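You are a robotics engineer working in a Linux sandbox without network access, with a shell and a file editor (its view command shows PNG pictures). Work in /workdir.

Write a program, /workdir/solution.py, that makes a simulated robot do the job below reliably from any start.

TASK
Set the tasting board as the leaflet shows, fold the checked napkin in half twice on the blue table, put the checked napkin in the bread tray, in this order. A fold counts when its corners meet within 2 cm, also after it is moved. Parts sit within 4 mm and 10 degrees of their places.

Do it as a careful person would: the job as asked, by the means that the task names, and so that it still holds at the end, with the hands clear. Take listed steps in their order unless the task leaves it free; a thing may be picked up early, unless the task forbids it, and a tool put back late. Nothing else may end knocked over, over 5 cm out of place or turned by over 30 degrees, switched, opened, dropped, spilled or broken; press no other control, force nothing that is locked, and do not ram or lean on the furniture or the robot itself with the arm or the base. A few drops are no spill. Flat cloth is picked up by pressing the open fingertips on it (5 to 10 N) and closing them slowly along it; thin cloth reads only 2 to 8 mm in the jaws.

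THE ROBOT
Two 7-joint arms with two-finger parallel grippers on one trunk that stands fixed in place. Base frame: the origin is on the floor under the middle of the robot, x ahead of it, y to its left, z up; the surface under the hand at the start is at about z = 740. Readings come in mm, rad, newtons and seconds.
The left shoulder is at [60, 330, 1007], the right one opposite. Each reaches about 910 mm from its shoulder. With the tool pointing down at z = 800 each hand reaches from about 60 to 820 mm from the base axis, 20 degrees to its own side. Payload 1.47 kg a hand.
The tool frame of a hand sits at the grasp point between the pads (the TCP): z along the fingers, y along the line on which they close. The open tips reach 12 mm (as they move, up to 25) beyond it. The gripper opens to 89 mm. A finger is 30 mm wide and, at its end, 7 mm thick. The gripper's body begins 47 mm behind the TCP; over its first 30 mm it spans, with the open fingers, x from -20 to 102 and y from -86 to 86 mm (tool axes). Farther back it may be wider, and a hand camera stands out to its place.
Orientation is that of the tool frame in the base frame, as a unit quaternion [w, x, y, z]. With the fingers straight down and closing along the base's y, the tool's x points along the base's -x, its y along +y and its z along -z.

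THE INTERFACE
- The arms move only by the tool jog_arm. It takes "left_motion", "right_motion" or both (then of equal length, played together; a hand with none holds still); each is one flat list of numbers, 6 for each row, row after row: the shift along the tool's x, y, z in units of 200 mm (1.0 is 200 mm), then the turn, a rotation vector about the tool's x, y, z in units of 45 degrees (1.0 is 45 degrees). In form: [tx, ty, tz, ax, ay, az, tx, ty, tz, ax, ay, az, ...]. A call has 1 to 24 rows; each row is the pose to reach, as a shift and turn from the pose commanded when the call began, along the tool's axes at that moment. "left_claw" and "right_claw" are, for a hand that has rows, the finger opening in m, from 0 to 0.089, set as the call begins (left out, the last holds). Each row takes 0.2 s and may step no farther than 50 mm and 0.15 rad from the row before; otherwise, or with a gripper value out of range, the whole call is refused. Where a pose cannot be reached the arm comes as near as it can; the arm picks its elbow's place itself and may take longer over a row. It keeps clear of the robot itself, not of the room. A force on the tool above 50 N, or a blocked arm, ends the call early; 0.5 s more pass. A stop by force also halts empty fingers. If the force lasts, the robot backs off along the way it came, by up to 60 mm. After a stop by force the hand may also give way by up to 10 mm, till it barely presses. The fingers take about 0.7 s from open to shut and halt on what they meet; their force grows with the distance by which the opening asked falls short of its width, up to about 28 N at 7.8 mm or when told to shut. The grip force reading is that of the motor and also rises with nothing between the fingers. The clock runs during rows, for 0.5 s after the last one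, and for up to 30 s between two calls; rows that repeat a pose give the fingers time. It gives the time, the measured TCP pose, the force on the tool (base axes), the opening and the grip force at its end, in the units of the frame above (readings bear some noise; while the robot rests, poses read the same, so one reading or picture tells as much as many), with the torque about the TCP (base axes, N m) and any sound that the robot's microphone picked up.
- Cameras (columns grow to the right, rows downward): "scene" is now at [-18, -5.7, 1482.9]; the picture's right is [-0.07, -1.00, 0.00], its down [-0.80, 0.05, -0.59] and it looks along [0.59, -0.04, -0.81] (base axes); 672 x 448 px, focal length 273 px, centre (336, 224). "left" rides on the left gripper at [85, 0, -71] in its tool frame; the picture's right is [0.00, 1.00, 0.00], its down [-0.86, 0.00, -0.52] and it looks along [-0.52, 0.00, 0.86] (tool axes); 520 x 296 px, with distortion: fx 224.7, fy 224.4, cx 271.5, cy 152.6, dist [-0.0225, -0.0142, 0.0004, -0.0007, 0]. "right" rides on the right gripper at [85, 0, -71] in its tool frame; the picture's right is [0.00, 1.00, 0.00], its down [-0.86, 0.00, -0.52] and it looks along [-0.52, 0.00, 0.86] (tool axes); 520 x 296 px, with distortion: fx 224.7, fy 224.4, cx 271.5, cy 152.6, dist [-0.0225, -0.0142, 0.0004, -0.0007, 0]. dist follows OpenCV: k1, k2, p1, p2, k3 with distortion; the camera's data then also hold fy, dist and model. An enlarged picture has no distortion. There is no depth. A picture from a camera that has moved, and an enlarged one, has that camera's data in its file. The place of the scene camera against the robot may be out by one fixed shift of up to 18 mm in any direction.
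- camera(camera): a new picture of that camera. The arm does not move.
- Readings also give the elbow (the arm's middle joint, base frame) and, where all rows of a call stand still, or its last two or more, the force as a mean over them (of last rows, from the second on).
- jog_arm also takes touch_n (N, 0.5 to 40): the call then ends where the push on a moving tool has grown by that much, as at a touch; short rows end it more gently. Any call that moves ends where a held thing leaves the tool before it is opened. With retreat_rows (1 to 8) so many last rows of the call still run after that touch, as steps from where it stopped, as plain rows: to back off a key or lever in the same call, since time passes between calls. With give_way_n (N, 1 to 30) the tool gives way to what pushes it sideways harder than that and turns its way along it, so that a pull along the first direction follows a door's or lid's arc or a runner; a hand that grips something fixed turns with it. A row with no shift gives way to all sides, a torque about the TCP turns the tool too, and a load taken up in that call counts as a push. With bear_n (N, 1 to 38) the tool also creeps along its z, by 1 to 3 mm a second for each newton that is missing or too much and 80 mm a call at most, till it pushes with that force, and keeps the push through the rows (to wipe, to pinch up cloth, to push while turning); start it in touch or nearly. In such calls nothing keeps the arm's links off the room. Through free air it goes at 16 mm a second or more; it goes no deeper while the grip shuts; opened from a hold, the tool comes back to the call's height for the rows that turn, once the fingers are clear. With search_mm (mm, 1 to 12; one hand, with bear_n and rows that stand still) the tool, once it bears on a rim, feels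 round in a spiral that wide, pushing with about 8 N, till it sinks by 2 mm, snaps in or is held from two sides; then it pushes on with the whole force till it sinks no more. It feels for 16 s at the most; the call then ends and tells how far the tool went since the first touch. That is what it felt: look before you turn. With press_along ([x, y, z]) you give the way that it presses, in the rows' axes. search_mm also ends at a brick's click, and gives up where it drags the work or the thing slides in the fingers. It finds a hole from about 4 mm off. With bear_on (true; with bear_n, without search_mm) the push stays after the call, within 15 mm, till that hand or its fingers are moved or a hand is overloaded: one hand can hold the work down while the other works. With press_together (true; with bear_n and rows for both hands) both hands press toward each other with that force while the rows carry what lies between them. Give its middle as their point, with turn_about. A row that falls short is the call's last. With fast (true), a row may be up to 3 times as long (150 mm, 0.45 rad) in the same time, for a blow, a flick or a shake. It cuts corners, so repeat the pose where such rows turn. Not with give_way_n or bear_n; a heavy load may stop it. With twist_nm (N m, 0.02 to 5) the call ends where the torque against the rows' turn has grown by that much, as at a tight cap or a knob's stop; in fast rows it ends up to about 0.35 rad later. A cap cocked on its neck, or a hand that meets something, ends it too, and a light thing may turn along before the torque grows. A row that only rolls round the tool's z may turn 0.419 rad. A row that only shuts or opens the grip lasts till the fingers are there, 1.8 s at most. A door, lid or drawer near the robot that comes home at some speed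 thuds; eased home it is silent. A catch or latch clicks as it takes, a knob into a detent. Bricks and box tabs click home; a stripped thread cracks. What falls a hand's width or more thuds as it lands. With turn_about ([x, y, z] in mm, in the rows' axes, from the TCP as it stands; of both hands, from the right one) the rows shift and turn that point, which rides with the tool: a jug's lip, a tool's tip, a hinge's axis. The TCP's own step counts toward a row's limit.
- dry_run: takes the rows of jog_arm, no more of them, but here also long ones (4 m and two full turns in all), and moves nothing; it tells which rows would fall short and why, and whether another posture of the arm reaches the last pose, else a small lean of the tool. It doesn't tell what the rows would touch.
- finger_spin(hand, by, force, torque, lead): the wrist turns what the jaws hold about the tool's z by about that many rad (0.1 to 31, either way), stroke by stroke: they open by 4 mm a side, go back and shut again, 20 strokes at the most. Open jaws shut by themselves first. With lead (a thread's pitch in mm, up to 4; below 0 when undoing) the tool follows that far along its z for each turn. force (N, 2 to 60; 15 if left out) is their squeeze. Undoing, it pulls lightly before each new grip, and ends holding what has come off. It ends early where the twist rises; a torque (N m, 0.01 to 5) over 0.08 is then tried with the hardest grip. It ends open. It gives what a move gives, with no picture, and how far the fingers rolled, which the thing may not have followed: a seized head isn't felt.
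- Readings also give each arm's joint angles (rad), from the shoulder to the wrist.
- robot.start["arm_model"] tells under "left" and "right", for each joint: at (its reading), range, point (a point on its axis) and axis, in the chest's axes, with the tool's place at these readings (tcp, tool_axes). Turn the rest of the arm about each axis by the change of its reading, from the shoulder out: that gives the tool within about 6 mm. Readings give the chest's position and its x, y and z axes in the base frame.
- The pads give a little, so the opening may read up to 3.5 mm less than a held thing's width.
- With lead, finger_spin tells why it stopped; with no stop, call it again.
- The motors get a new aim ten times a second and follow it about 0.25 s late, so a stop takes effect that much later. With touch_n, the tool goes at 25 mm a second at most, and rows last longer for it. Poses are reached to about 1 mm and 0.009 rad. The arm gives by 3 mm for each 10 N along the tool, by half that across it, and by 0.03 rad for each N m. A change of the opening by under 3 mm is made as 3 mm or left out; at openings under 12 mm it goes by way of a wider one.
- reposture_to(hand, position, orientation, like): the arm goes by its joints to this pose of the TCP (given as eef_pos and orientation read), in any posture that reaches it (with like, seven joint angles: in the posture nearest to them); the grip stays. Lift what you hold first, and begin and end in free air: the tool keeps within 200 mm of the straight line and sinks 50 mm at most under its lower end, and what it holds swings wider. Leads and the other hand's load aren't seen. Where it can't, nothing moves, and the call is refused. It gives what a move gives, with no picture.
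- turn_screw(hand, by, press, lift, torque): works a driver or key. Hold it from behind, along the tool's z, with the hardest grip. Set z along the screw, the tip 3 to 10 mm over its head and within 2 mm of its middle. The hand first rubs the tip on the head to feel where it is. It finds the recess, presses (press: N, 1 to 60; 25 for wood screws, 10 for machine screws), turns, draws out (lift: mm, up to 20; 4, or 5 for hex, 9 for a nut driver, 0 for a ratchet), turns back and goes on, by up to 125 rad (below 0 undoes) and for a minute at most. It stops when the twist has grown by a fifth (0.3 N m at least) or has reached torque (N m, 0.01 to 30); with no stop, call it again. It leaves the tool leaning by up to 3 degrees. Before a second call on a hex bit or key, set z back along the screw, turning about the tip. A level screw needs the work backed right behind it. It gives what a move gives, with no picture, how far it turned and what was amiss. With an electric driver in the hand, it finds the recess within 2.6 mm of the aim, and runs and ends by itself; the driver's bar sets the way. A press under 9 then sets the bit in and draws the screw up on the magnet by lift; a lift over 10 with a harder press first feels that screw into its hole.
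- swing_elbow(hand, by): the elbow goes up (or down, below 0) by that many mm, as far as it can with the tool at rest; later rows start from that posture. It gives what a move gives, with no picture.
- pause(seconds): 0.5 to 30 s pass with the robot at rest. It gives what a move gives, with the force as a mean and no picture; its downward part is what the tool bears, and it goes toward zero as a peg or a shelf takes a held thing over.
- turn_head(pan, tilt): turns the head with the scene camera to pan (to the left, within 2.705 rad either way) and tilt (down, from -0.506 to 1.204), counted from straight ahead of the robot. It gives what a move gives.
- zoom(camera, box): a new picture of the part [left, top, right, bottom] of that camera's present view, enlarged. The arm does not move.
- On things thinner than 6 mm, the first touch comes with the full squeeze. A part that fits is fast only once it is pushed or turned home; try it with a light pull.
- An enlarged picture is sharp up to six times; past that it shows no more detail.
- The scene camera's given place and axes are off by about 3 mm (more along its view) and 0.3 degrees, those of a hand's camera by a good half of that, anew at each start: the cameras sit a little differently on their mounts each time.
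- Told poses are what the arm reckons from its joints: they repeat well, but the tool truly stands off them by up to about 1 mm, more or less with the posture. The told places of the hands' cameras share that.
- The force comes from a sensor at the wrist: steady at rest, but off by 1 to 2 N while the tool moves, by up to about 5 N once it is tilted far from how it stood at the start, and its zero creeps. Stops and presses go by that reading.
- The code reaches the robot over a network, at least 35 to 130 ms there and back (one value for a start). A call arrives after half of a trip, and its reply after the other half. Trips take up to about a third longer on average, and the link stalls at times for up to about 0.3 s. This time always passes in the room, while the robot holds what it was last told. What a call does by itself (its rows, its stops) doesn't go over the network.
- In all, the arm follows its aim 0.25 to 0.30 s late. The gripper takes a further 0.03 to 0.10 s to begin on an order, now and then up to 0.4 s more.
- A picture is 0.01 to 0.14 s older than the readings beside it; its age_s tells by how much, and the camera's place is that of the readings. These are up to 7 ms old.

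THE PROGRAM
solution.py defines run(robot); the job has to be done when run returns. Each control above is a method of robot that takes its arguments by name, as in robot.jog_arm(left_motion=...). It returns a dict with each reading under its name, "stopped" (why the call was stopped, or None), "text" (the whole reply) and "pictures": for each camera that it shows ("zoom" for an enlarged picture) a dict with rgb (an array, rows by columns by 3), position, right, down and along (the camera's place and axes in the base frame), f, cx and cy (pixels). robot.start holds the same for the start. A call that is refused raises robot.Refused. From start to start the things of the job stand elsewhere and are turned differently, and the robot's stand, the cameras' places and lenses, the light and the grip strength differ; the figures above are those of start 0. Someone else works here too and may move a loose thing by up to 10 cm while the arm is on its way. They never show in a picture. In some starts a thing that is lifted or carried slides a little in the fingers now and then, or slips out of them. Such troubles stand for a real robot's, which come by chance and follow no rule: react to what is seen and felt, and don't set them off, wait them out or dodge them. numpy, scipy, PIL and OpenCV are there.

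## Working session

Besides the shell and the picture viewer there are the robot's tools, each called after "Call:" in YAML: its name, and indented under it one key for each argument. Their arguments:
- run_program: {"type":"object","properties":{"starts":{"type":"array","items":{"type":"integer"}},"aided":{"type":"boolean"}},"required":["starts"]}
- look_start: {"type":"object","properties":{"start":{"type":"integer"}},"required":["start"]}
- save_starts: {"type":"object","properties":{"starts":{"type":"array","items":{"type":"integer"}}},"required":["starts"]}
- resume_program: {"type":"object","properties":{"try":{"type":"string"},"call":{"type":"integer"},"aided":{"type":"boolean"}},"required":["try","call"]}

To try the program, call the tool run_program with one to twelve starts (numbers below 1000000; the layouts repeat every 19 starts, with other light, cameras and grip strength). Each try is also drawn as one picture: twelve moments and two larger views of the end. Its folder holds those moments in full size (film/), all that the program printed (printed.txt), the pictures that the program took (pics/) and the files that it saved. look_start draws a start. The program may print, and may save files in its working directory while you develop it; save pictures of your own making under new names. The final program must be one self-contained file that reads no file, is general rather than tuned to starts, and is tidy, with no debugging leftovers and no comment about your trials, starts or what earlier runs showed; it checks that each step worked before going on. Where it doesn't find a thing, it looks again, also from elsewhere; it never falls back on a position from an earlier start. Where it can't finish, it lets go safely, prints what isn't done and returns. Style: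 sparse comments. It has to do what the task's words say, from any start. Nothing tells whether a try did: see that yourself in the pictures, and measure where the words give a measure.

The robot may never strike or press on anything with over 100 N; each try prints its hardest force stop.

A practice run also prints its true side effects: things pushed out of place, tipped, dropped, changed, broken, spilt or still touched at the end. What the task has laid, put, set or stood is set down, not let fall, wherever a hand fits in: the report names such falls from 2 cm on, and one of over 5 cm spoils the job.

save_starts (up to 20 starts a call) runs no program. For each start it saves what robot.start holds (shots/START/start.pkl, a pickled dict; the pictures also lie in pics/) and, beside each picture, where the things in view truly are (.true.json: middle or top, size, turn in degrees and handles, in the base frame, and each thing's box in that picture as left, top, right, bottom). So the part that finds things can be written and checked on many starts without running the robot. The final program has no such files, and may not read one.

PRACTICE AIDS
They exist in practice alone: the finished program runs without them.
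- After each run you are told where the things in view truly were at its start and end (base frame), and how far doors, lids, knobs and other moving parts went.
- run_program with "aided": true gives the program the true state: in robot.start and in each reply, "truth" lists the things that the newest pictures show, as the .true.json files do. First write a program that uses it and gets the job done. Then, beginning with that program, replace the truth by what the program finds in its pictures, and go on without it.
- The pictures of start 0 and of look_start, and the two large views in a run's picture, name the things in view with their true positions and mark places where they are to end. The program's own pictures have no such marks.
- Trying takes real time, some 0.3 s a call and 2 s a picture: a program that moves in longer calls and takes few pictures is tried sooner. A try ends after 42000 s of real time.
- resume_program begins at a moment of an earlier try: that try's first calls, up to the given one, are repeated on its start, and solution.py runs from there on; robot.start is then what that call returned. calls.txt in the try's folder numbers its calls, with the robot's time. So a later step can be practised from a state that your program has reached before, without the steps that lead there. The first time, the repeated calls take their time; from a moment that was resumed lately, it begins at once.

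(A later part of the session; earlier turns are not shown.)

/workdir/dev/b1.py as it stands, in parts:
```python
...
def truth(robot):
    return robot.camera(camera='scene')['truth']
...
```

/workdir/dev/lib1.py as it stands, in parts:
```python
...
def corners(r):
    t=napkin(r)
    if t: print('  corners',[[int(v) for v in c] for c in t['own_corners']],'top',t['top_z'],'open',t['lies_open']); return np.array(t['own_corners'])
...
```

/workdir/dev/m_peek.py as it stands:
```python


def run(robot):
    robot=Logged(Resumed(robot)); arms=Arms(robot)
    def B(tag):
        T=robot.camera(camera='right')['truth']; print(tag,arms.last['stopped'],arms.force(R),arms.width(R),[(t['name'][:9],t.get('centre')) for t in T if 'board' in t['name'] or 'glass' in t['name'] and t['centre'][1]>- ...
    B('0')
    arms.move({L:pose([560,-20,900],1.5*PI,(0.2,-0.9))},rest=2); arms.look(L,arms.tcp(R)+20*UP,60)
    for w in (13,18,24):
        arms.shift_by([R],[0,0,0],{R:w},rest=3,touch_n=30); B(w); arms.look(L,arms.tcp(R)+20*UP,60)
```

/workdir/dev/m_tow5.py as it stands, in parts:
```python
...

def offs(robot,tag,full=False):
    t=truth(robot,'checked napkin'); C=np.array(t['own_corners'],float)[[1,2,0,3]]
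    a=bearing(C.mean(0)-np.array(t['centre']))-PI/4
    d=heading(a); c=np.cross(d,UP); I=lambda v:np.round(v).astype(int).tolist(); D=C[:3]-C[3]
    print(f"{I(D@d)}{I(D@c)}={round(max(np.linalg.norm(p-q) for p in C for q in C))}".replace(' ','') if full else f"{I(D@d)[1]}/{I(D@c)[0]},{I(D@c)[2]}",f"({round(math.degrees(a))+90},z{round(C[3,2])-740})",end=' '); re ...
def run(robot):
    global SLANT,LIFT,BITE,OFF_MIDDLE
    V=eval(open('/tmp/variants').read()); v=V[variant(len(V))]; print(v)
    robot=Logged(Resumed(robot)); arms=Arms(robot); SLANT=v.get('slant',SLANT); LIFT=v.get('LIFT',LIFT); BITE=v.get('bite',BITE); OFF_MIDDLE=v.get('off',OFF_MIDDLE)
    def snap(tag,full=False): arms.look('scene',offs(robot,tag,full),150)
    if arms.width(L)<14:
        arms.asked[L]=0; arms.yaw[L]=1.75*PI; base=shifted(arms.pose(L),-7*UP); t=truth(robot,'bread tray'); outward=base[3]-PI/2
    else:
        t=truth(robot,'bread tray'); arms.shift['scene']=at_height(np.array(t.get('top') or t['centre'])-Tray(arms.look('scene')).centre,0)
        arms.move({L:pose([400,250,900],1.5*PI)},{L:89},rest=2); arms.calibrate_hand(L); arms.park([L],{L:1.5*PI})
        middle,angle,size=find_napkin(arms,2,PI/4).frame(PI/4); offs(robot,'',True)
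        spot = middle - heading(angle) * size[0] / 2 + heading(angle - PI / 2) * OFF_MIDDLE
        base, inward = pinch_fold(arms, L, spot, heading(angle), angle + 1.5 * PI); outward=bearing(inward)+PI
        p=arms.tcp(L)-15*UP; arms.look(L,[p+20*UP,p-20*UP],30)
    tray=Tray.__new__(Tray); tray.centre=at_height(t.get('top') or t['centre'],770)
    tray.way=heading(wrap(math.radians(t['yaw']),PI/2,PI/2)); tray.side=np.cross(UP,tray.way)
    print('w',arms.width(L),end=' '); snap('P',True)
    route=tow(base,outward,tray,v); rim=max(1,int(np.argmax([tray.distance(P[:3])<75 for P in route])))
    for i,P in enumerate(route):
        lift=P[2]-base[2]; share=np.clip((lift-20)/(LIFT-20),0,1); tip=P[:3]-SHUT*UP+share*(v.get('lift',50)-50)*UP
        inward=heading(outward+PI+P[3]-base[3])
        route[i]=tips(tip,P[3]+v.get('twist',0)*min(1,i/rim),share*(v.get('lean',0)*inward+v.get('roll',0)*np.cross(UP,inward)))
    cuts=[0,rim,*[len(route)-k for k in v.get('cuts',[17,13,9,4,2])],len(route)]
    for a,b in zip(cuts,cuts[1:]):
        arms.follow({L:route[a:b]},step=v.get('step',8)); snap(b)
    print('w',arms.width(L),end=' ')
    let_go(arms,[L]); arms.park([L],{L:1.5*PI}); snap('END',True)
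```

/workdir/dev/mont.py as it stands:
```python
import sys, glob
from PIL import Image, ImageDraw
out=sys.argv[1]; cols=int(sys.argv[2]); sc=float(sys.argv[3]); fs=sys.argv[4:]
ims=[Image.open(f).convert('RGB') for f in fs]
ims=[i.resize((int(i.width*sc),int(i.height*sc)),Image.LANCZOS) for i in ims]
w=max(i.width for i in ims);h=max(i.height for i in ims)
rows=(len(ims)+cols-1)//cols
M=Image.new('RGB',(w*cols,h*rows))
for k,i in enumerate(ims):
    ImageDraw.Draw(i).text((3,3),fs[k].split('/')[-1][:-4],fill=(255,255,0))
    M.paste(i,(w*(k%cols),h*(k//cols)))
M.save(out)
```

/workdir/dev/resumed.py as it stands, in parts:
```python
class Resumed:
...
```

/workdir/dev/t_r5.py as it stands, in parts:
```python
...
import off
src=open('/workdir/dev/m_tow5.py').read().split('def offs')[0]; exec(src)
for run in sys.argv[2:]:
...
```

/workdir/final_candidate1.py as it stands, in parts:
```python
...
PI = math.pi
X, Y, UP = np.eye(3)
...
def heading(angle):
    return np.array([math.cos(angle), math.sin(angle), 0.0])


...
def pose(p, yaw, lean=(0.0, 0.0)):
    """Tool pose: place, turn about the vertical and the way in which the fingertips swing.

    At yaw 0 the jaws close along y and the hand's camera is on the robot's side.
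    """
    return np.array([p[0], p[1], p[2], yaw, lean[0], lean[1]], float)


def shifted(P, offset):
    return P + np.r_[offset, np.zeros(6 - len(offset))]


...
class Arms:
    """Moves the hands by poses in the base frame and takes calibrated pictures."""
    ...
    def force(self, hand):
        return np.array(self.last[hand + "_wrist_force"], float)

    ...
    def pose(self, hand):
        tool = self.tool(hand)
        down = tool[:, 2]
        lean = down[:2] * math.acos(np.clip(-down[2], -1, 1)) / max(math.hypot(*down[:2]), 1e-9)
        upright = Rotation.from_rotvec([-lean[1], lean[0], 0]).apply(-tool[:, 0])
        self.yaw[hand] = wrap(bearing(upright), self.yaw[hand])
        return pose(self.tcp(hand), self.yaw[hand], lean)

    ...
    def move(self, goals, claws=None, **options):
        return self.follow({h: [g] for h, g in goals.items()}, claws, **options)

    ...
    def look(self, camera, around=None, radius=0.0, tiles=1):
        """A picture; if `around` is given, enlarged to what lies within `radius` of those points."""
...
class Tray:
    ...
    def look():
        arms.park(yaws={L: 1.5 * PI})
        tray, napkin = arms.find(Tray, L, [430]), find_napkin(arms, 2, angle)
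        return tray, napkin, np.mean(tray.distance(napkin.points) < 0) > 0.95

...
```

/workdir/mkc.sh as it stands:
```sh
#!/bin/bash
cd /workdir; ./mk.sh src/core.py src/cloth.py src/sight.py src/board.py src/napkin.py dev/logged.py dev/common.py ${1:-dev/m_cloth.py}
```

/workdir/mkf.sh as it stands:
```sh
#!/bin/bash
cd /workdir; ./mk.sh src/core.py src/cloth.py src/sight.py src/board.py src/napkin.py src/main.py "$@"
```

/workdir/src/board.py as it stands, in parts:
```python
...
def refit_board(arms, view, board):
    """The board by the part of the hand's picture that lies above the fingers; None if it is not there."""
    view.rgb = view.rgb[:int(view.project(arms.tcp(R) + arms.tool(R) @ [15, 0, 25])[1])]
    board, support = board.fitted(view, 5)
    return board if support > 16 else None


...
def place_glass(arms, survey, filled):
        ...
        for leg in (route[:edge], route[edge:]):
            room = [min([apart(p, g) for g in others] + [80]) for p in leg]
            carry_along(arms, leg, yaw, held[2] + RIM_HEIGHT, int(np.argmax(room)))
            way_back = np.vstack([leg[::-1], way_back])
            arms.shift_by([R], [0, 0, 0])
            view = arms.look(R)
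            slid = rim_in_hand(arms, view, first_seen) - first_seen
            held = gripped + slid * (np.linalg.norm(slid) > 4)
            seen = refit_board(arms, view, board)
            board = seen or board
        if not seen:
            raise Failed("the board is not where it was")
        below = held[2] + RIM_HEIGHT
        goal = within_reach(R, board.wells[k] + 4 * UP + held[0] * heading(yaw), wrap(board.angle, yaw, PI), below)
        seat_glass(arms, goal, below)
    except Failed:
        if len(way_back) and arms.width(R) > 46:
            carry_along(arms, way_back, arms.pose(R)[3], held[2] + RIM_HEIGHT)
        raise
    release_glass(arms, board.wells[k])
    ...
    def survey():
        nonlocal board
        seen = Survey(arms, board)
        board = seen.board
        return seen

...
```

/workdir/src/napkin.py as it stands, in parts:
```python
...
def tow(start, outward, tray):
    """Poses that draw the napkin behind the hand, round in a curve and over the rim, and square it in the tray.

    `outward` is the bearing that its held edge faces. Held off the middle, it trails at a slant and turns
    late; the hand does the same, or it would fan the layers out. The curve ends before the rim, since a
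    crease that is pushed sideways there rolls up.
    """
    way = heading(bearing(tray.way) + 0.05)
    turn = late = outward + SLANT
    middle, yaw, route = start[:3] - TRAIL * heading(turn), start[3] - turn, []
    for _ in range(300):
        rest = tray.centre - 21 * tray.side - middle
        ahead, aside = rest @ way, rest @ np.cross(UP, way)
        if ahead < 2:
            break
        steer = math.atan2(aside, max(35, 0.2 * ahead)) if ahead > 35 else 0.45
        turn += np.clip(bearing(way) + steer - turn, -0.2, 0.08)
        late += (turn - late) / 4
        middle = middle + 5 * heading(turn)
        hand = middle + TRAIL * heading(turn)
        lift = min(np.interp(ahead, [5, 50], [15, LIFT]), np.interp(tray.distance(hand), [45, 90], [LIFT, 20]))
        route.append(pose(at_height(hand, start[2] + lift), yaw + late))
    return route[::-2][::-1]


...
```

```bash
cd /workdir && P=runs/163_start188/pics; Q=runs/163_start186/pics; python3 dev/mont.py pics/m.png 3 0.9 $P/470_scene.png $P/494_scene.png $P/503_scene.png $P/471_zoom.png $P/504_zoom.png runs/163_start188/film/10_647s.png $Q/199_zoom.png $Q/216_right.png $Q/219_right.png
```

```text
(no output)
```

View /workdir/pics/m.png

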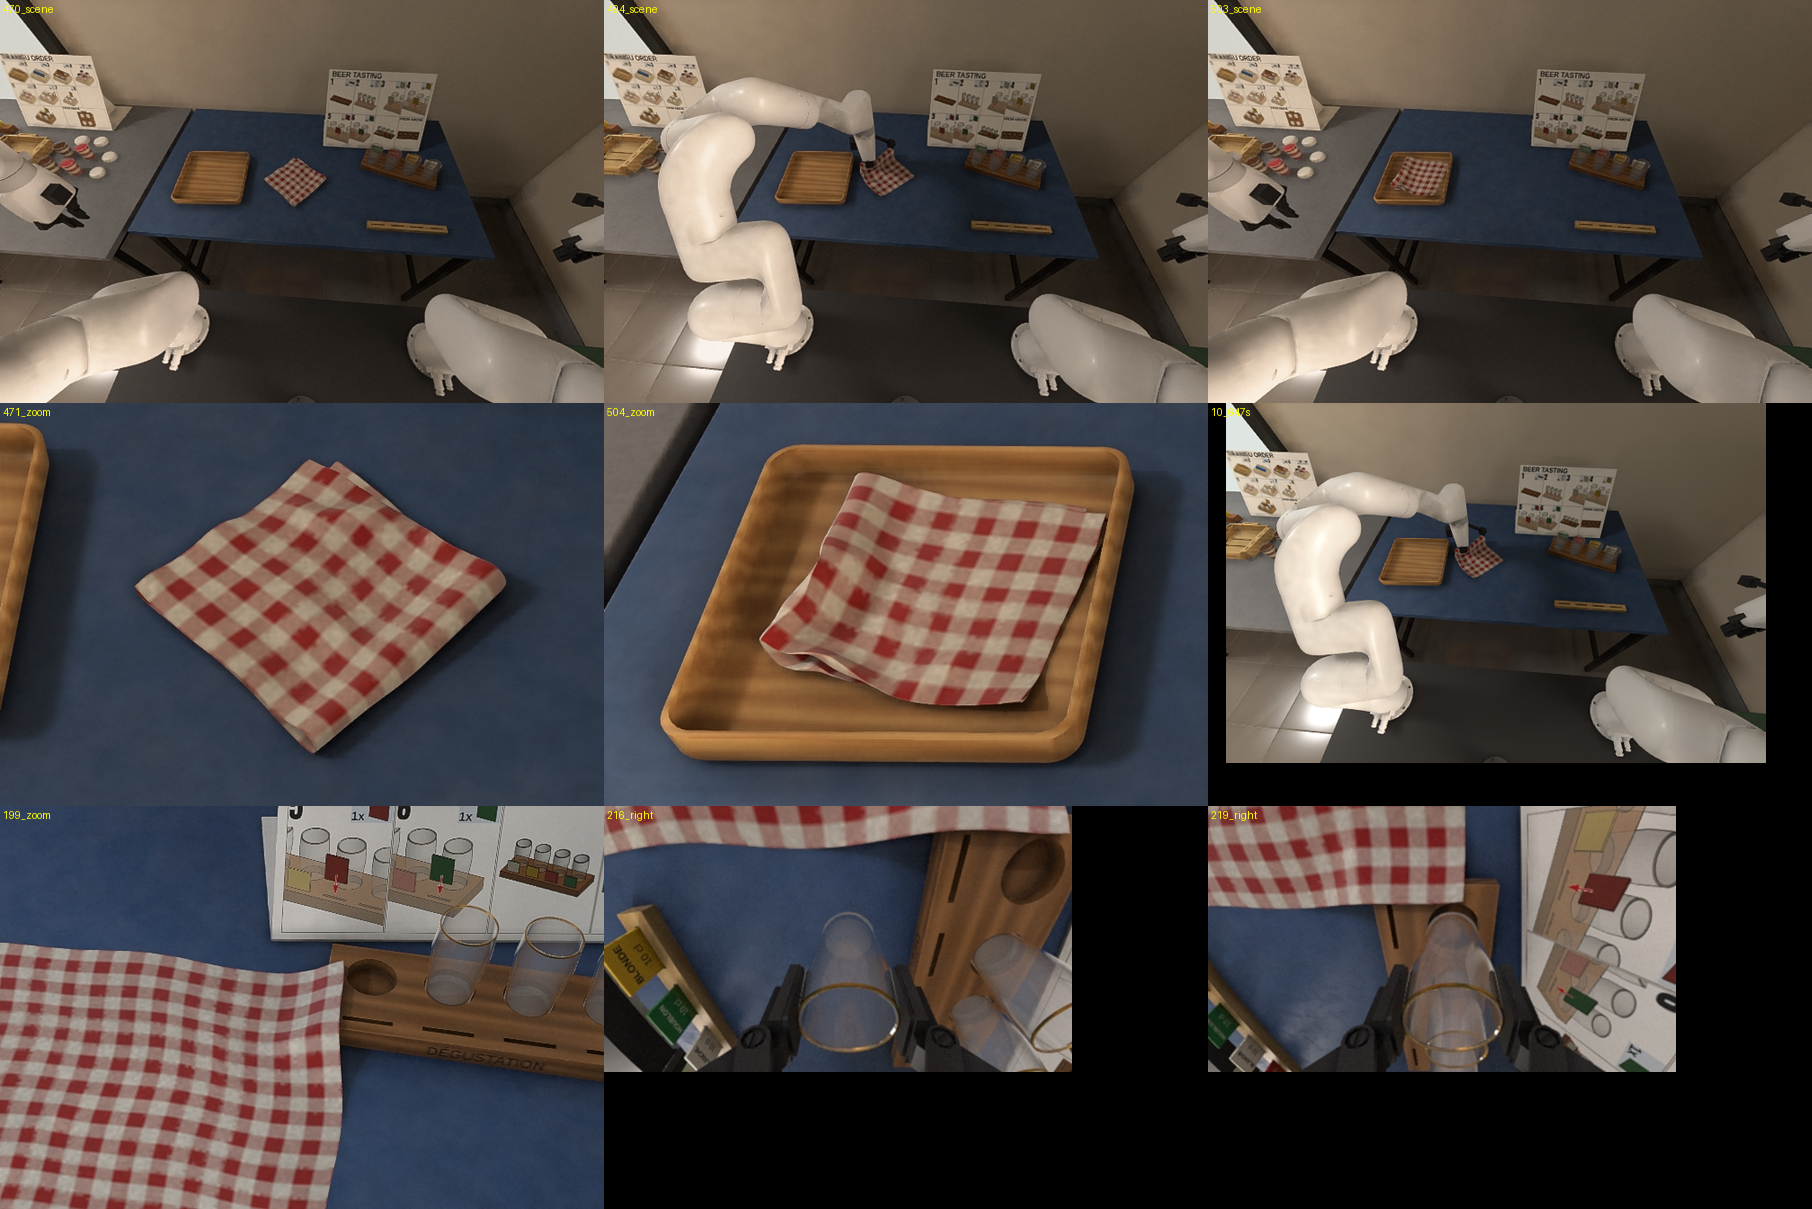

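```bash
cd /workdir && python3 - <<'E'
s=open('src/board.py').read()
s=s.replace("""            seen = refit_board(arms, view, board)
            board = seen or board
        if not seen:
""","""            board = refit_board(arms, view, board) or board
        if board is survey.board:
""")
open('src/board.py','w').write(s)
s=open('dev/m_tow5.py').read()
s=s.replace("snap(b)\n","snap(b); print('T',np.round(np.array(truth(robot,'bread tray').get('top') or truth(robot,'bread tray')['centre'])-tray.centre)[:2].astype(int).tolist(),arms.force(L).round().astype(int).tolist(),end='; ')\n")
open('dev/m_tow5.py','w').write(s)
E
./mkc.sh dev/m_tow5.py; echo "[dict(cuts=[17,14,11,8,4])]" > /tmp/variants; rm -f /tmp/variant_*
```

```text
(no output)
```

Call:
resume_program:
  try: "163_start188"
  call: 445
  aided: true

```text
start 188: the program ran to its end; ended at 675 s after 43 calls; force stops 0; side effects: none; picture: runs/164_start188/film.png
truly, at the start (base frame, mm): beer tasting board middle [696.0, -337.0, 751.0], turned 71.0 degrees; tasting glass middle [493.0, -179.0, 784.0], turned -18.0 degrees; wheat beer card middle [420.0, -358.0, 770.0], turned -90.0 degrees; tasting glass middle [534.0, -323.0, 784.0], turned -154.0 degrees; pale beer card middle [420.0, -226.0, 770.0], turned -90.0 degrees; tasting glass middle [473.0, -524.0, 784.0], turned 129.0 degrees; amber beer card middle [420.0, -424.0, 770.0], turned -90.0 degrees; tasting glass middle [352.0, -210.0, 784.0], turned -144.0 degrees; hoppy beer card middle [420.0, -292.0, 770.0], turned -90.0 degrees; checked napkin middle [563.0, 62.0, 740.0], its own corners [[379.0, 250.0, 741.0], [378.0, -112.0, 741.0], [738.0, -120.0, 741.0], [739.0, 243.0, 741.0]], 100% lying open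; blue table top [695.0, 20.0, 740.0], turned -90.0 degrees; bread tray top [592.0, 406.0, 745.0], turned -87.0 degrees; bread tray middle [592.0, 406.0, 755.0], turned -87.0 degrees
truly, at the end (base frame, mm): beer tasting board middle [698.0, -340.0, 751.0], turned 71.0 degrees; tasting glass middle [718.0, -232.0, 793.0], turned -17.0 degrees; wheat beer card middle [701.0, -456.0, 774.0], turned 71.0 degrees; tasting glass middle [671.0, -368.0, 793.0], turned -153.0 degrees; pale beer card middle [727.0, -388.0, 774.0], turned 71.0 degrees; tasting glass middle [648.0, -437.0, 793.0], turned 111.0 degrees; amber beer card middle [750.0, -319.0, 774.0], turned 71.0 degrees; tasting glass middle [695.0, -300.0, 793.0], turned -143.0 degrees; hoppy beer card middle [771.0, -251.0, 774.0], turned 71.0 degrees; checked napkin middle [596.0, 413.0, 749.0], its own corners [[669.0, 308.0, 746.0], [663.0, 309.0, 747.0], [670.0, 319.0, 753.0], [669.0, 323.0, 746.0]], 26% lying open; blue table top [695.0, 20.0, 740.0], turned -90.0 degrees; bread tray top [592.0, 406.0, 745.0], turned -87.0 degrees; bread tray middle [592.0, 406.0, 755.0], turned -87.0 degrees
{'cuts': [17, 14, 11, 8, 4]}
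w 10.1 [14,11,11][-1,-7,-6]=14 (141,z1) 11/-2,-6 (-48,z0) T [0, 0] [0, 0, -1]; 8/-1,-4 (-35,z1) T [0, 0] [0, 0, 0]; 6/1,-4 (-29,z1) T [0, 0] [0, 0, 0]; 6/3,-5 (-28,z1) T [0, 0] [0, 0, 0]; 5/7,-2 (-29,z6) T [0, 0] [0, 0, 0]; 2/8,2 (-24,z26) T [0, 0] [0, 0, 0]; 5/5,-2 (-8,z6) T [0, 0] [1, 0, 2]; w 2.5 [15,4,15][4,-2,-2]=15 (-9,z6)
```

```bash
cd /workdir && python3 - <<'E'
s=open('dev/m_tow5.py').read()
offs=s[s.index('def offs'):s.index('def run')]
open('dev/m_peek.py','w').write('\n\n'+offs+'''
def run(robot):
    print(robot.start['left_wrist_force'],robot.start['left_eef_pos'],robot.start['left_width'])
    robot=Resumed(robot); arms=Arms(robot)
    c=offs(robot,'',True); arms.look('scene',c,150); print(arms.force(L),arms.pose(L).round(2))
    arms.move({R:pose([c[0]-230,c[1]-300,900],PI+.9,.7*heading(.9))}); arms.move({R:pose([c[0]-190,c[1]-200,800],PI+.9,1.3*heading(.9))},{R:89},rest=3); arms.look(R,[c,c+50*UP],90)
''')
E
./mkc.sh dev/m_peek.py
```

```text
(no output)
```

Call:
resume_program:
  try: "163_start188"
  call: 450
  aided: true

```text
start 188: the program ran to its end; ended at 662 s after 9 calls; force stops 0; side effects: bread napkin is still touched; picture: runs/165_start188/film.png
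truly, at the start (base frame, mm): beer tasting board middle [696.0, -337.0, 751.0], turned 71.0 degrees; tasting glass middle [493.0, -179.0, 784.0], turned -18.0 degrees; wheat beer card middle [420.0, -358.0, 770.0], turned -90.0 degrees; tasting glass middle [534.0, -323.0, 784.0], turned -154.0 degrees; pale beer card middle [420.0, -226.0, 770.0], turned -90.0 degrees; tasting glass middle [473.0, -524.0, 784.0], turned 129.0 degrees; amber beer card middle [420.0, -424.0, 770.0], turned -90.0 degrees; tasting glass middle [352.0, -210.0, 784.0], turned -144.0 degrees; hoppy beer card middle [420.0, -292.0, 770.0], turned -90.0 degrees; checked napkin middle [563.0, 62.0, 740.0], its own corners [[379.0, 250.0, 741.0], [378.0, -112.0, 741.0], [738.0, -120.0, 741.0], [739.0, 243.0, 741.0]], 100% lying open; blue table top [695.0, 20.0, 740.0], turned -90.0 degrees; bread tray top [592.0, 406.0, 745.0], turned -87.0 degrees; bread tray middle [592.0, 406.0, 755.0], turned -87.0 degrees
truly, at the end (base frame, mm): beer tasting board middle [698.0, -340.0, 751.0], turned 71.0 degrees; tasting glass middle [718.0, -232.0, 793.0], turned -17.0 degrees; wheat beer card middle [701.0, -456.0, 774.0], turned 71.0 degrees; tasting glass middle [671.0, -368.0, 793.0], turned -153.0 degrees; pale beer card middle [727.0, -388.0, 774.0], turned 71.0 degrees; tasting glass middle [648.0, -437.0, 793.0], turned 111.0 degrees; amber beer card middle [750.0, -319.0, 774.0], turned 71.0 degrees; tasting glass middle [695.0, -300.0, 793.0], turned -143.0 degrees; hoppy beer card middle [771.0, -251.0, 774.0], turned 71.0 degrees; checked napkin middle [633.0, 259.0, 762.0], its own corners [[655.0, 142.0, 742.0], [650.0, 142.0, 742.0], [659.0, 147.0, 748.0], [659.0, 155.0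, 741.0]], 22% lying open; blue table top [695.0, 20.0, 740.0], turned -90.0 degrees; bread tray top [592.0, 406.0, 745.0], turned -87.0 degrees; bread tray middle [592.0, 406.0, 755.0], turned -87.0 degrees
[0.2, 0.0, -0.4] [632.4, 330.3, 810.9] 2.5
[16,7,13][0,-4,-4]=16 (-34,z1) [ 0.2  0.2 -0.3] [ 6.327e+02  3.299e+02  8.110e+02  2.360e+00 -0.000e+00 -1.000e-02]
```

Call:
resume_program:
  try: "163_start188"
  call: 451
  aided: true

```text
start 188: the program ran to its end; ended at 670 s after 9 calls; force stops 0; side effects: bread napkin is still touched; picture: runs/166_start188/film.png
truly, at the start (base frame, mm): beer tasting board middle [696.0, -337.0, 751.0], turned 71.0 degrees; tasting glass middle [493.0, -179.0, 784.0], turned -18.0 degrees; wheat beer card middle [420.0, -358.0, 770.0], turned -90.0 degrees; tasting glass middle [534.0, -323.0, 784.0], turned -154.0 degrees; pale beer card middle [420.0, -226.0, 770.0], turned -90.0 degrees; tasting glass middle [473.0, -524.0, 784.0], turned 129.0 degrees; amber beer card middle [420.0, -424.0, 770.0], turned -90.0 degrees; tasting glass middle [352.0, -210.0, 784.0], turned -144.0 degrees; hoppy beer card middle [420.0, -292.0, 770.0], turned -90.0 degrees; checked napkin middle [563.0, 62.0, 740.0], its own corners [[379.0, 250.0, 741.0], [378.0, -112.0, 741.0], [738.0, -120.0, 741.0], [739.0, 243.0, 741.0]], 100% lying open; blue table top [695.0, 20.0, 740.0], turned -90.0 degrees; bread tray top [592.0, 406.0, 745.0], turned -87.0 degrees; bread tray middle [592.0, 406.0, 755.0], turned -87.0 degrees
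truly, at the end (base frame, mm): beer tasting board middle [698.0, -340.0, 751.0], turned 71.0 degrees; tasting glass middle [718.0, -232.0, 793.0], turned -17.0 degrees; wheat beer card middle [701.0, -456.0, 774.0], turned 71.0 degrees; tasting glass middle [671.0, -368.0, 793.0], turned -153.0 degrees; pale beer card middle [727.0, -388.0, 774.0], turned 71.0 degrees; tasting glass middle [648.0, -437.0, 793.0], turned 111.0 degrees; amber beer card middle [750.0, -319.0, 774.0], turned 71.0 degrees; tasting glass middle [695.0, -300.0, 793.0], turned -143.0 degrees; hoppy beer card middle [771.0, -251.0, 774.0], turned 71.0 degrees; checked napkin middle [621.0, 377.0, 759.0], its own corners [[653.0, 283.0, 788.0], [646.0, 283.0, 789.0], [656.0, 288.0, 786.0], [658.0, 287.0, 774.0]], 21% lying open; blue table top [695.0, 20.0, 740.0], turned -90.0 degrees; bread tray top [592.0, 406.0, 745.0], turned -87.0 degrees; bread tray middle [592.0, 406.0, 755.0], turned -87.0 degrees; domed lid middle [580.0, 885.0, 748.0], turned -90.0 degrees; domed lid middle [670.0, 885.0, 748.0], turned -90.0 degrees
[0.0, 0.0, -0.4] [612.1, 448.4, 808.1] 2.5
[9,0,6][9,2,3]=20 (-26,z34) [ 0.   0.  -0.4] [612.1  448.3  808.5    2.58  -0.     0.  ]
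```

```bash
cd /workdir && python3 dev/mont.py pics/m.png 2 1.1 runs/165_start188/pics/*zoom.png runs/166_start188/pics/*zoom.png
```

```text
(no output)
```

View /workdir/pics/m.png

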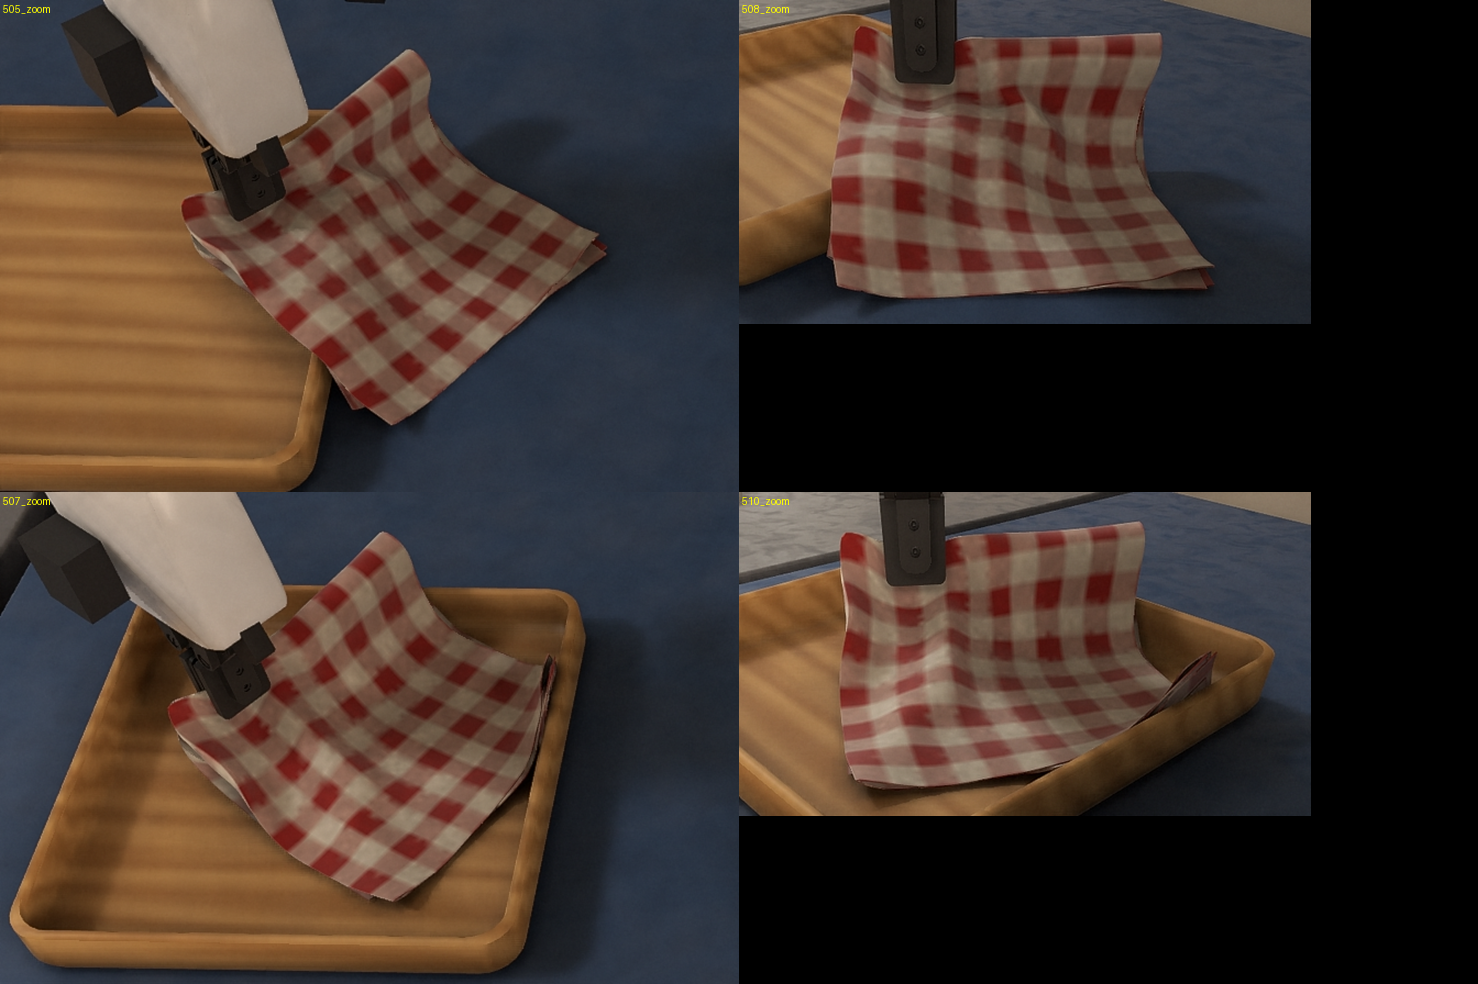

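```bash
cd /workdir && python3 - <<'E'
s=open('dev/m_tow5.py').read()
offs=s[s.index('def offs'):s.index('def run')]
open('dev/m_peek.py','w').write('\n\n'+offs+'''
def run(robot):
    robot=Resumed(robot); arms=Arms(robot); arms.yaw[L]=2.6; t0=np.array(truth(robot,'bread tray')['top'])
    c=corners(robot).mean(0)
    arms.move({R:pose([c[0]-230,c[1]-200,900],PI+.6,.7*heading(.6))}); arms.move({R:pose([c[0]-120,c[1]-90,820],PI+.6,1.1*heading(.6))},{R:89},rest=3); arms.look(R,[c-20*UP,c+15*UP],30)
    P=arms.pose(L)
    for d in ([-2,9,-5,0.02],[-14,14,-10,.06],[-27,17,-15,.12],[-40,20,-20,.22],[-47,27,-25,.32]):
        arms.move({L:shifted(P,d)},step=8); offs(robot,'',True); print((np.array(truth(robot,'bread tray')['top'])-t0).round()[:2],arms.force(L)); arms.look(R,[c-20*UP,c+15*UP],30)
''')
E
./mkc.sh dev/m_peek.py
```

```text
(no output)
```

Call:
resume_program:
  try: "163_start188"
  call: 451
  aided: true

```text
start 188: the program ran to its end; ended at 674 s after 29 calls; force stops 0; side effects: bread napkin is still touched; picture: runs/167_start188/film.png
truly, at the start (base frame, mm): beer tasting board middle [696.0, -337.0, 751.0], turned 71.0 degrees; tasting glass middle [493.0, -179.0, 784.0], turned -18.0 degrees; wheat beer card middle [420.0, -358.0, 770.0], turned -90.0 degrees; tasting glass middle [534.0, -323.0, 784.0], turned -154.0 degrees; pale beer card middle [420.0, -226.0, 770.0], turned -90.0 degrees; tasting glass middle [473.0, -524.0, 784.0], turned 129.0 degrees; amber beer card middle [420.0, -424.0, 770.0], turned -90.0 degrees; tasting glass middle [352.0, -210.0, 784.0], turned -144.0 degrees; hoppy beer card middle [420.0, -292.0, 770.0], turned -90.0 degrees; checked napkin middle [563.0, 62.0, 740.0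], its own corners [[379.0, 250.0, 741.0], [378.0, -112.0, 741.0], [738.0, -120.0, 741.0], [739.0, 243.0, 741.0]], 100% lying open; blue table top [695.0, 20.0, 740.0], turned -90.0 degrees; bread tray top [592.0, 406.0, 745.0], turned -87.0 degrees; bread tray middle [592.0, 406.0, 755.0], turned -87.0 degrees
truly, at the end (base frame, mm): beer tasting board middle [698.0, -340.0, 751.0], turned 71.0 degrees; tasting glass middle [718.0, -232.0, 793.0], turned -17.0 degrees; wheat beer card middle [701.0, -456.0, 774.0], turned 71.0 degrees; tasting glass middle [671.0, -368.0, 793.0], turned -153.0 degrees; pale beer card middle [727.0, -388.0, 774.0], turned 71.0 degrees; tasting glass middle [648.0, -437.0, 793.0], turned 111.0 degrees; amber beer card middle [750.0, -319.0, 774.0], turned 71.0 degrees; tasting glass middle [695.0, -300.0, 793.0], turned -143.0 degrees; hoppy beer card middle [771.0, -251.0, 774.0], turned 71.0 degrees; checked napkin middle [598.0, 406.0, 751.0], its own corners [[668.0, 301.0, 747.0], [662.0, 300.0, 748.0], [668.0, 311.0, 753.0], [669.0, 316.0, 746.0]], 23% lying open; blue table top [695.0, 20.0, 740.0], turned -90.0 degrees; bread tray top [592.0, 406.0, 745.0], turned -87.0 degrees; bread tray middle [592.0, 406.0, 755.0], turned -87.0 degrees; domed lid middle [580.0, 885.0, 748.0], turned -90.0 degrees; domed lid middle [670.0, 885.0, 748.0], turned -90.0 degrees
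[7,0,3][9,0,3]=22 (-26,z22) [0. 0.] [ 0.1  0.1 -0.6]
[5,-1,3][11,1,4]=25 (-22,z10) [0. 0.] [-0.1  0.3 -0.4]
[12,4,9][8,0,1]=21 (-17,z6) [0. 0.] [ 0.1  0.1 -0.4]
[16,5,14][4,-1,-2]=17 (-13,z6) [0. 0.] [ 0.1  0.5 -0.7]
[17,5,15][4,0,-2]=18 (-10,z6) [0. 0.] [ 0.2 -0.2  0.8]
```

```bash
cd /workdir && python3 dev/mont.py pics/m.png 3 1.0 runs/167_start188/pics/*zoom.png
```

```text
(no output)
```

View /workdir/pics/m.png

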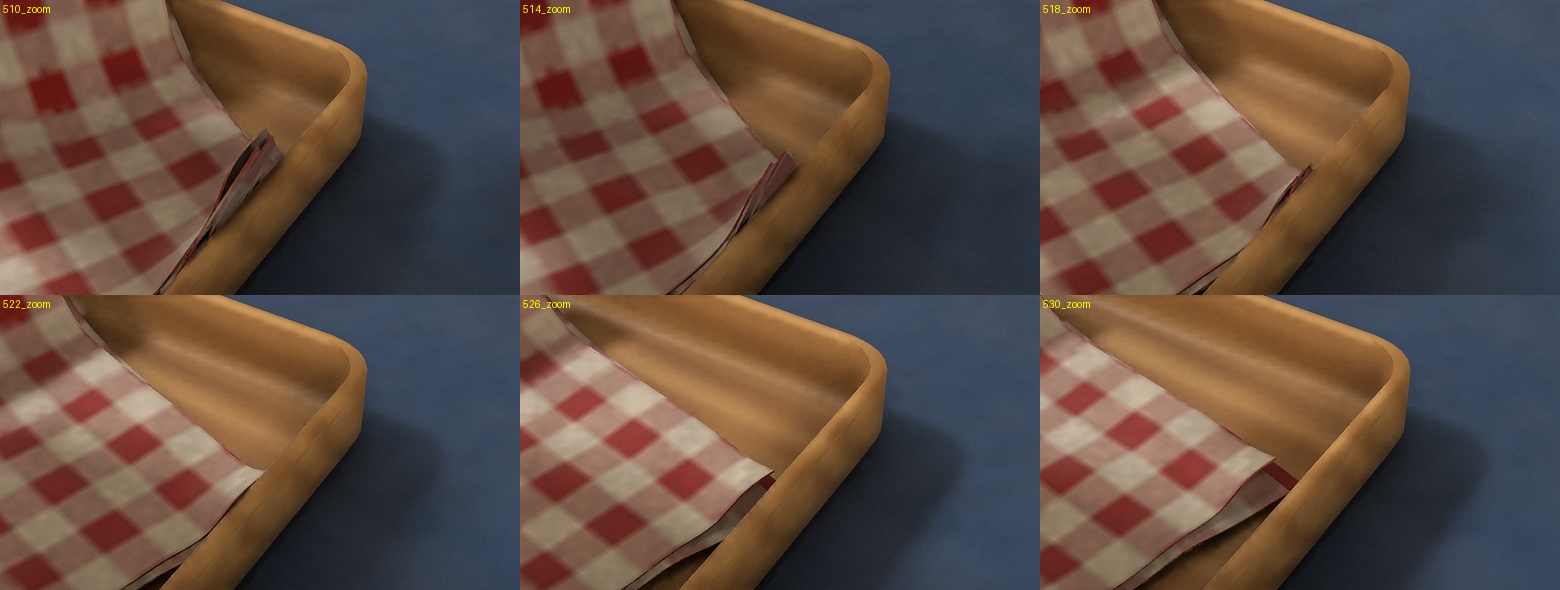

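```bash
cd /workdir && python3 - <<'E'
s=open('dev/m_tow5.py').read()
offs=s[s.index('def offs'):s.index('def run')]
open('dev/m_peek.py','w').write('\n\n'+offs+'''
def run(robot):
    print(robot.start['left_wrist_force'],robot.start['left_eef_pos'],robot.start['left_width']); offs(robot,'',True)
''')
E
./mkc.sh dev/m_peek.py; for d in runs/157_start* runs/147_start159; do grep -B1 "grip<let_go<carry" $d/log.txt | cut -d'|' -f2 | tr '\n' ' '; echo $d; done
```

```text
 l [581.5, 442.7, 783.7] F[0.2, -0.2, 0.6] w3.6  l [581.3, 442.6, 783.5] F[-0.3, -0.1, -0.1] w24.4 runs/157_start171
 l [398.5, 546.0, 782.6] F[0.0, 0.0, 0.0] w3.1  l [399.3, 545.9, 782.8] F[-0.1, 0.1, 0.0] w24.0 runs/157_start172
 l [640.9, 376.7, 784.3] F[0.0, 0.7, 1.1] w2.9  l [640.9, 376.8, 783.3] F[0.0, 0.8, 0.2] w23.7 runs/157_start173
 l [389.6, 449.3, 783.5] F[0.2, -0.4, 1.8] w2.9  l [389.7, 449.4, 782.6] F[-0.1, 0.0, -0.3] w23.9 runs/157_start174
 l [445.3, 501.4, 782.0] F[0.7, -0.4, 1.5] w2.7  l [445.4, 502.0, 781.4] F[0.9, -0.4, 0.3] w24.0 runs/157_start175
 l [585.4, 419.3, 782.7] F[-0.9, 0.7, 2.2] w2.8  l [585.4, 419.1, 782.0] F[-0.8, 0.3, -0.4] w24.0 runs/157_start176
 l [452.0, 403.7, 782.8] F[0.1, 0.2, 0.0] w3.2  l [451.9, 403.7, 782.8] F[0.0, 0.2, 0.0] w24.0 runs/157_start177
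 l [481.4, 529.4, 782.2] F[0.3, -0.2, 0.0] w2.8  l [481.6, 529.4, 781.3] F[0.2, -0.2, -0.5] w24.1 runs/157_start178
 l [539.9, 477.0, 783.1] F[-0.1, -0.1, 0.2] w2.8  l [540.0, 477.2, 782.0] F[-0.3, 0.1, -0.1] w23.5 runs/157_start179
 l [433.8, 521.0, 782.9] F[0.8, 0.1, 0.3] w9.9  l [433.8, 521.1, 782.9] F[0.8, 0.1, 0.3] w23.9 runs/157_start180
 l [475.4, 562.8, 782.3] F[-0.3, -0.5, -0.4] w9.6  l [475.3, 562.9, 782.6] F[-0.1, -0.1, -0.3] w23.7 runs/157_start181
 l [480.3, 393.6, 785.5] F[0.5, 0.2, -0.4] w2.8  l [480.1, 393.5, 785.5] F[0.6, 0.5, -0.5] w24.0 runs/157_start182
 l [474.7, 528.5, 784.6] F[0.1, -1.1, 3.9] w2.4  l [474.3, 528.7, 783.5] F[-0.2, -0.4, 0.8] w23.6 runs/147_start159
```

Call:
resume_program:
  try: "163_start188"
  call: 452
  aided: true

```text
start 188: the program ran to its end; ended at 663 s after 1 calls; force stops 0; side effects: bread napkin is still touched; picture: runs/168_start188/film.png
truly, at the start (base frame, mm): beer tasting board middle [696.0, -337.0, 751.0], turned 71.0 degrees; tasting glass middle [493.0, -179.0, 784.0], turned -18.0 degrees; wheat beer card middle [420.0, -358.0, 770.0], turned -90.0 degrees; tasting glass middle [534.0, -323.0, 784.0], turned -154.0 degrees; pale beer card middle [420.0, -226.0, 770.0], turned -90.0 degrees; tasting glass middle [473.0, -524.0, 784.0], turned 129.0 degrees; amber beer card middle [420.0, -424.0, 770.0], turned -90.0 degrees; tasting glass middle [352.0, -210.0, 784.0], turned -144.0 degrees; hoppy beer card middle [420.0, -292.0, 770.0], turned -90.0 degrees; checked napkin middle [563.0, 62.0, 740.0], its own corners [[379.0, 250.0, 741.0], [378.0, -112.0, 741.0], [738.0, -120.0, 741.0], [739.0, 243.0, 741.0]], 100% lying open; blue table top [695.0, 20.0,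 740.0], turned -90.0 degrees; bread tray top [592.0, 406.0, 745.0], turned -87.0 degrees; bread tray middle [592.0, 406.0, 755.0], turned -87.0 degrees
truly, at the end (base frame, mm): beer tasting board middle [698.0, -340.0, 751.0], turned 71.0 degrees; tasting glass middle [718.0, -232.0, 793.0], turned -17.0 degrees; wheat beer card middle [701.0, -456.0, 774.0], turned 71.0 degrees; tasting glass middle [671.0, -368.0, 793.0], turned -153.0 degrees; pale beer card middle [727.0, -388.0, 774.0], turned 71.0 degrees; tasting glass middle [648.0, -437.0, 793.0], turned 111.0 degrees; amber beer card middle [750.0, -319.0, 774.0], turned 71.0 degrees; tasting glass middle [695.0, -300.0, 793.0], turned -143.0 degrees; hoppy beer card middle [771.0, -251.0, 774.0], turned 71.0 degrees; checked napkin middle [596.0, 411.0, 751.0], its own corners [[667.0, 308.0, 747.0], [661.0, 307.0, 747.0], [667.0, 317.0, 753.0], [668.0, 322.0, 746.0]], 23% lying open; blue table top [695.0, 20.0, 740.0], turned -90.0 degrees; bread tray top [592.0, 406.0, 745.0], turned -87.0 degrees; bread tray middle [592.0, 406.0, 755.0], turned -87.0 degrees; domed lid middle [580.0, 885.0, 748.0], turned -90.0 degrees; domed lid middle [670.0, 885.0, 748.0], turned -90.0 degrees
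[0.9, -0.3, 1.7] [561.4, 479.4, 783.2] 2.5
[16,5,14][4,0,-1]=17 (-9,z6)
```

```bash
cd /workdir && sed -i 's/np.interp(ahead, \[5, 50\], \[15, LIFT\])/np.interp(ahead, [5, 50], [19, LIFT])/' src/napkin.py && grep -n "19, LIFT" src/napkin.py && ./mkf.sh && python3 -c "import solution" && rm -rf src_bak18 && cp -r src src_bak18 && cp solution.py final_candidate2.py
```

```text
249:        lift = min(np.interp(ahead, [5, 50], [19, LIFT]), np.interp(tray.distance(hand), [45, 90], [LIFT, 20]))
```

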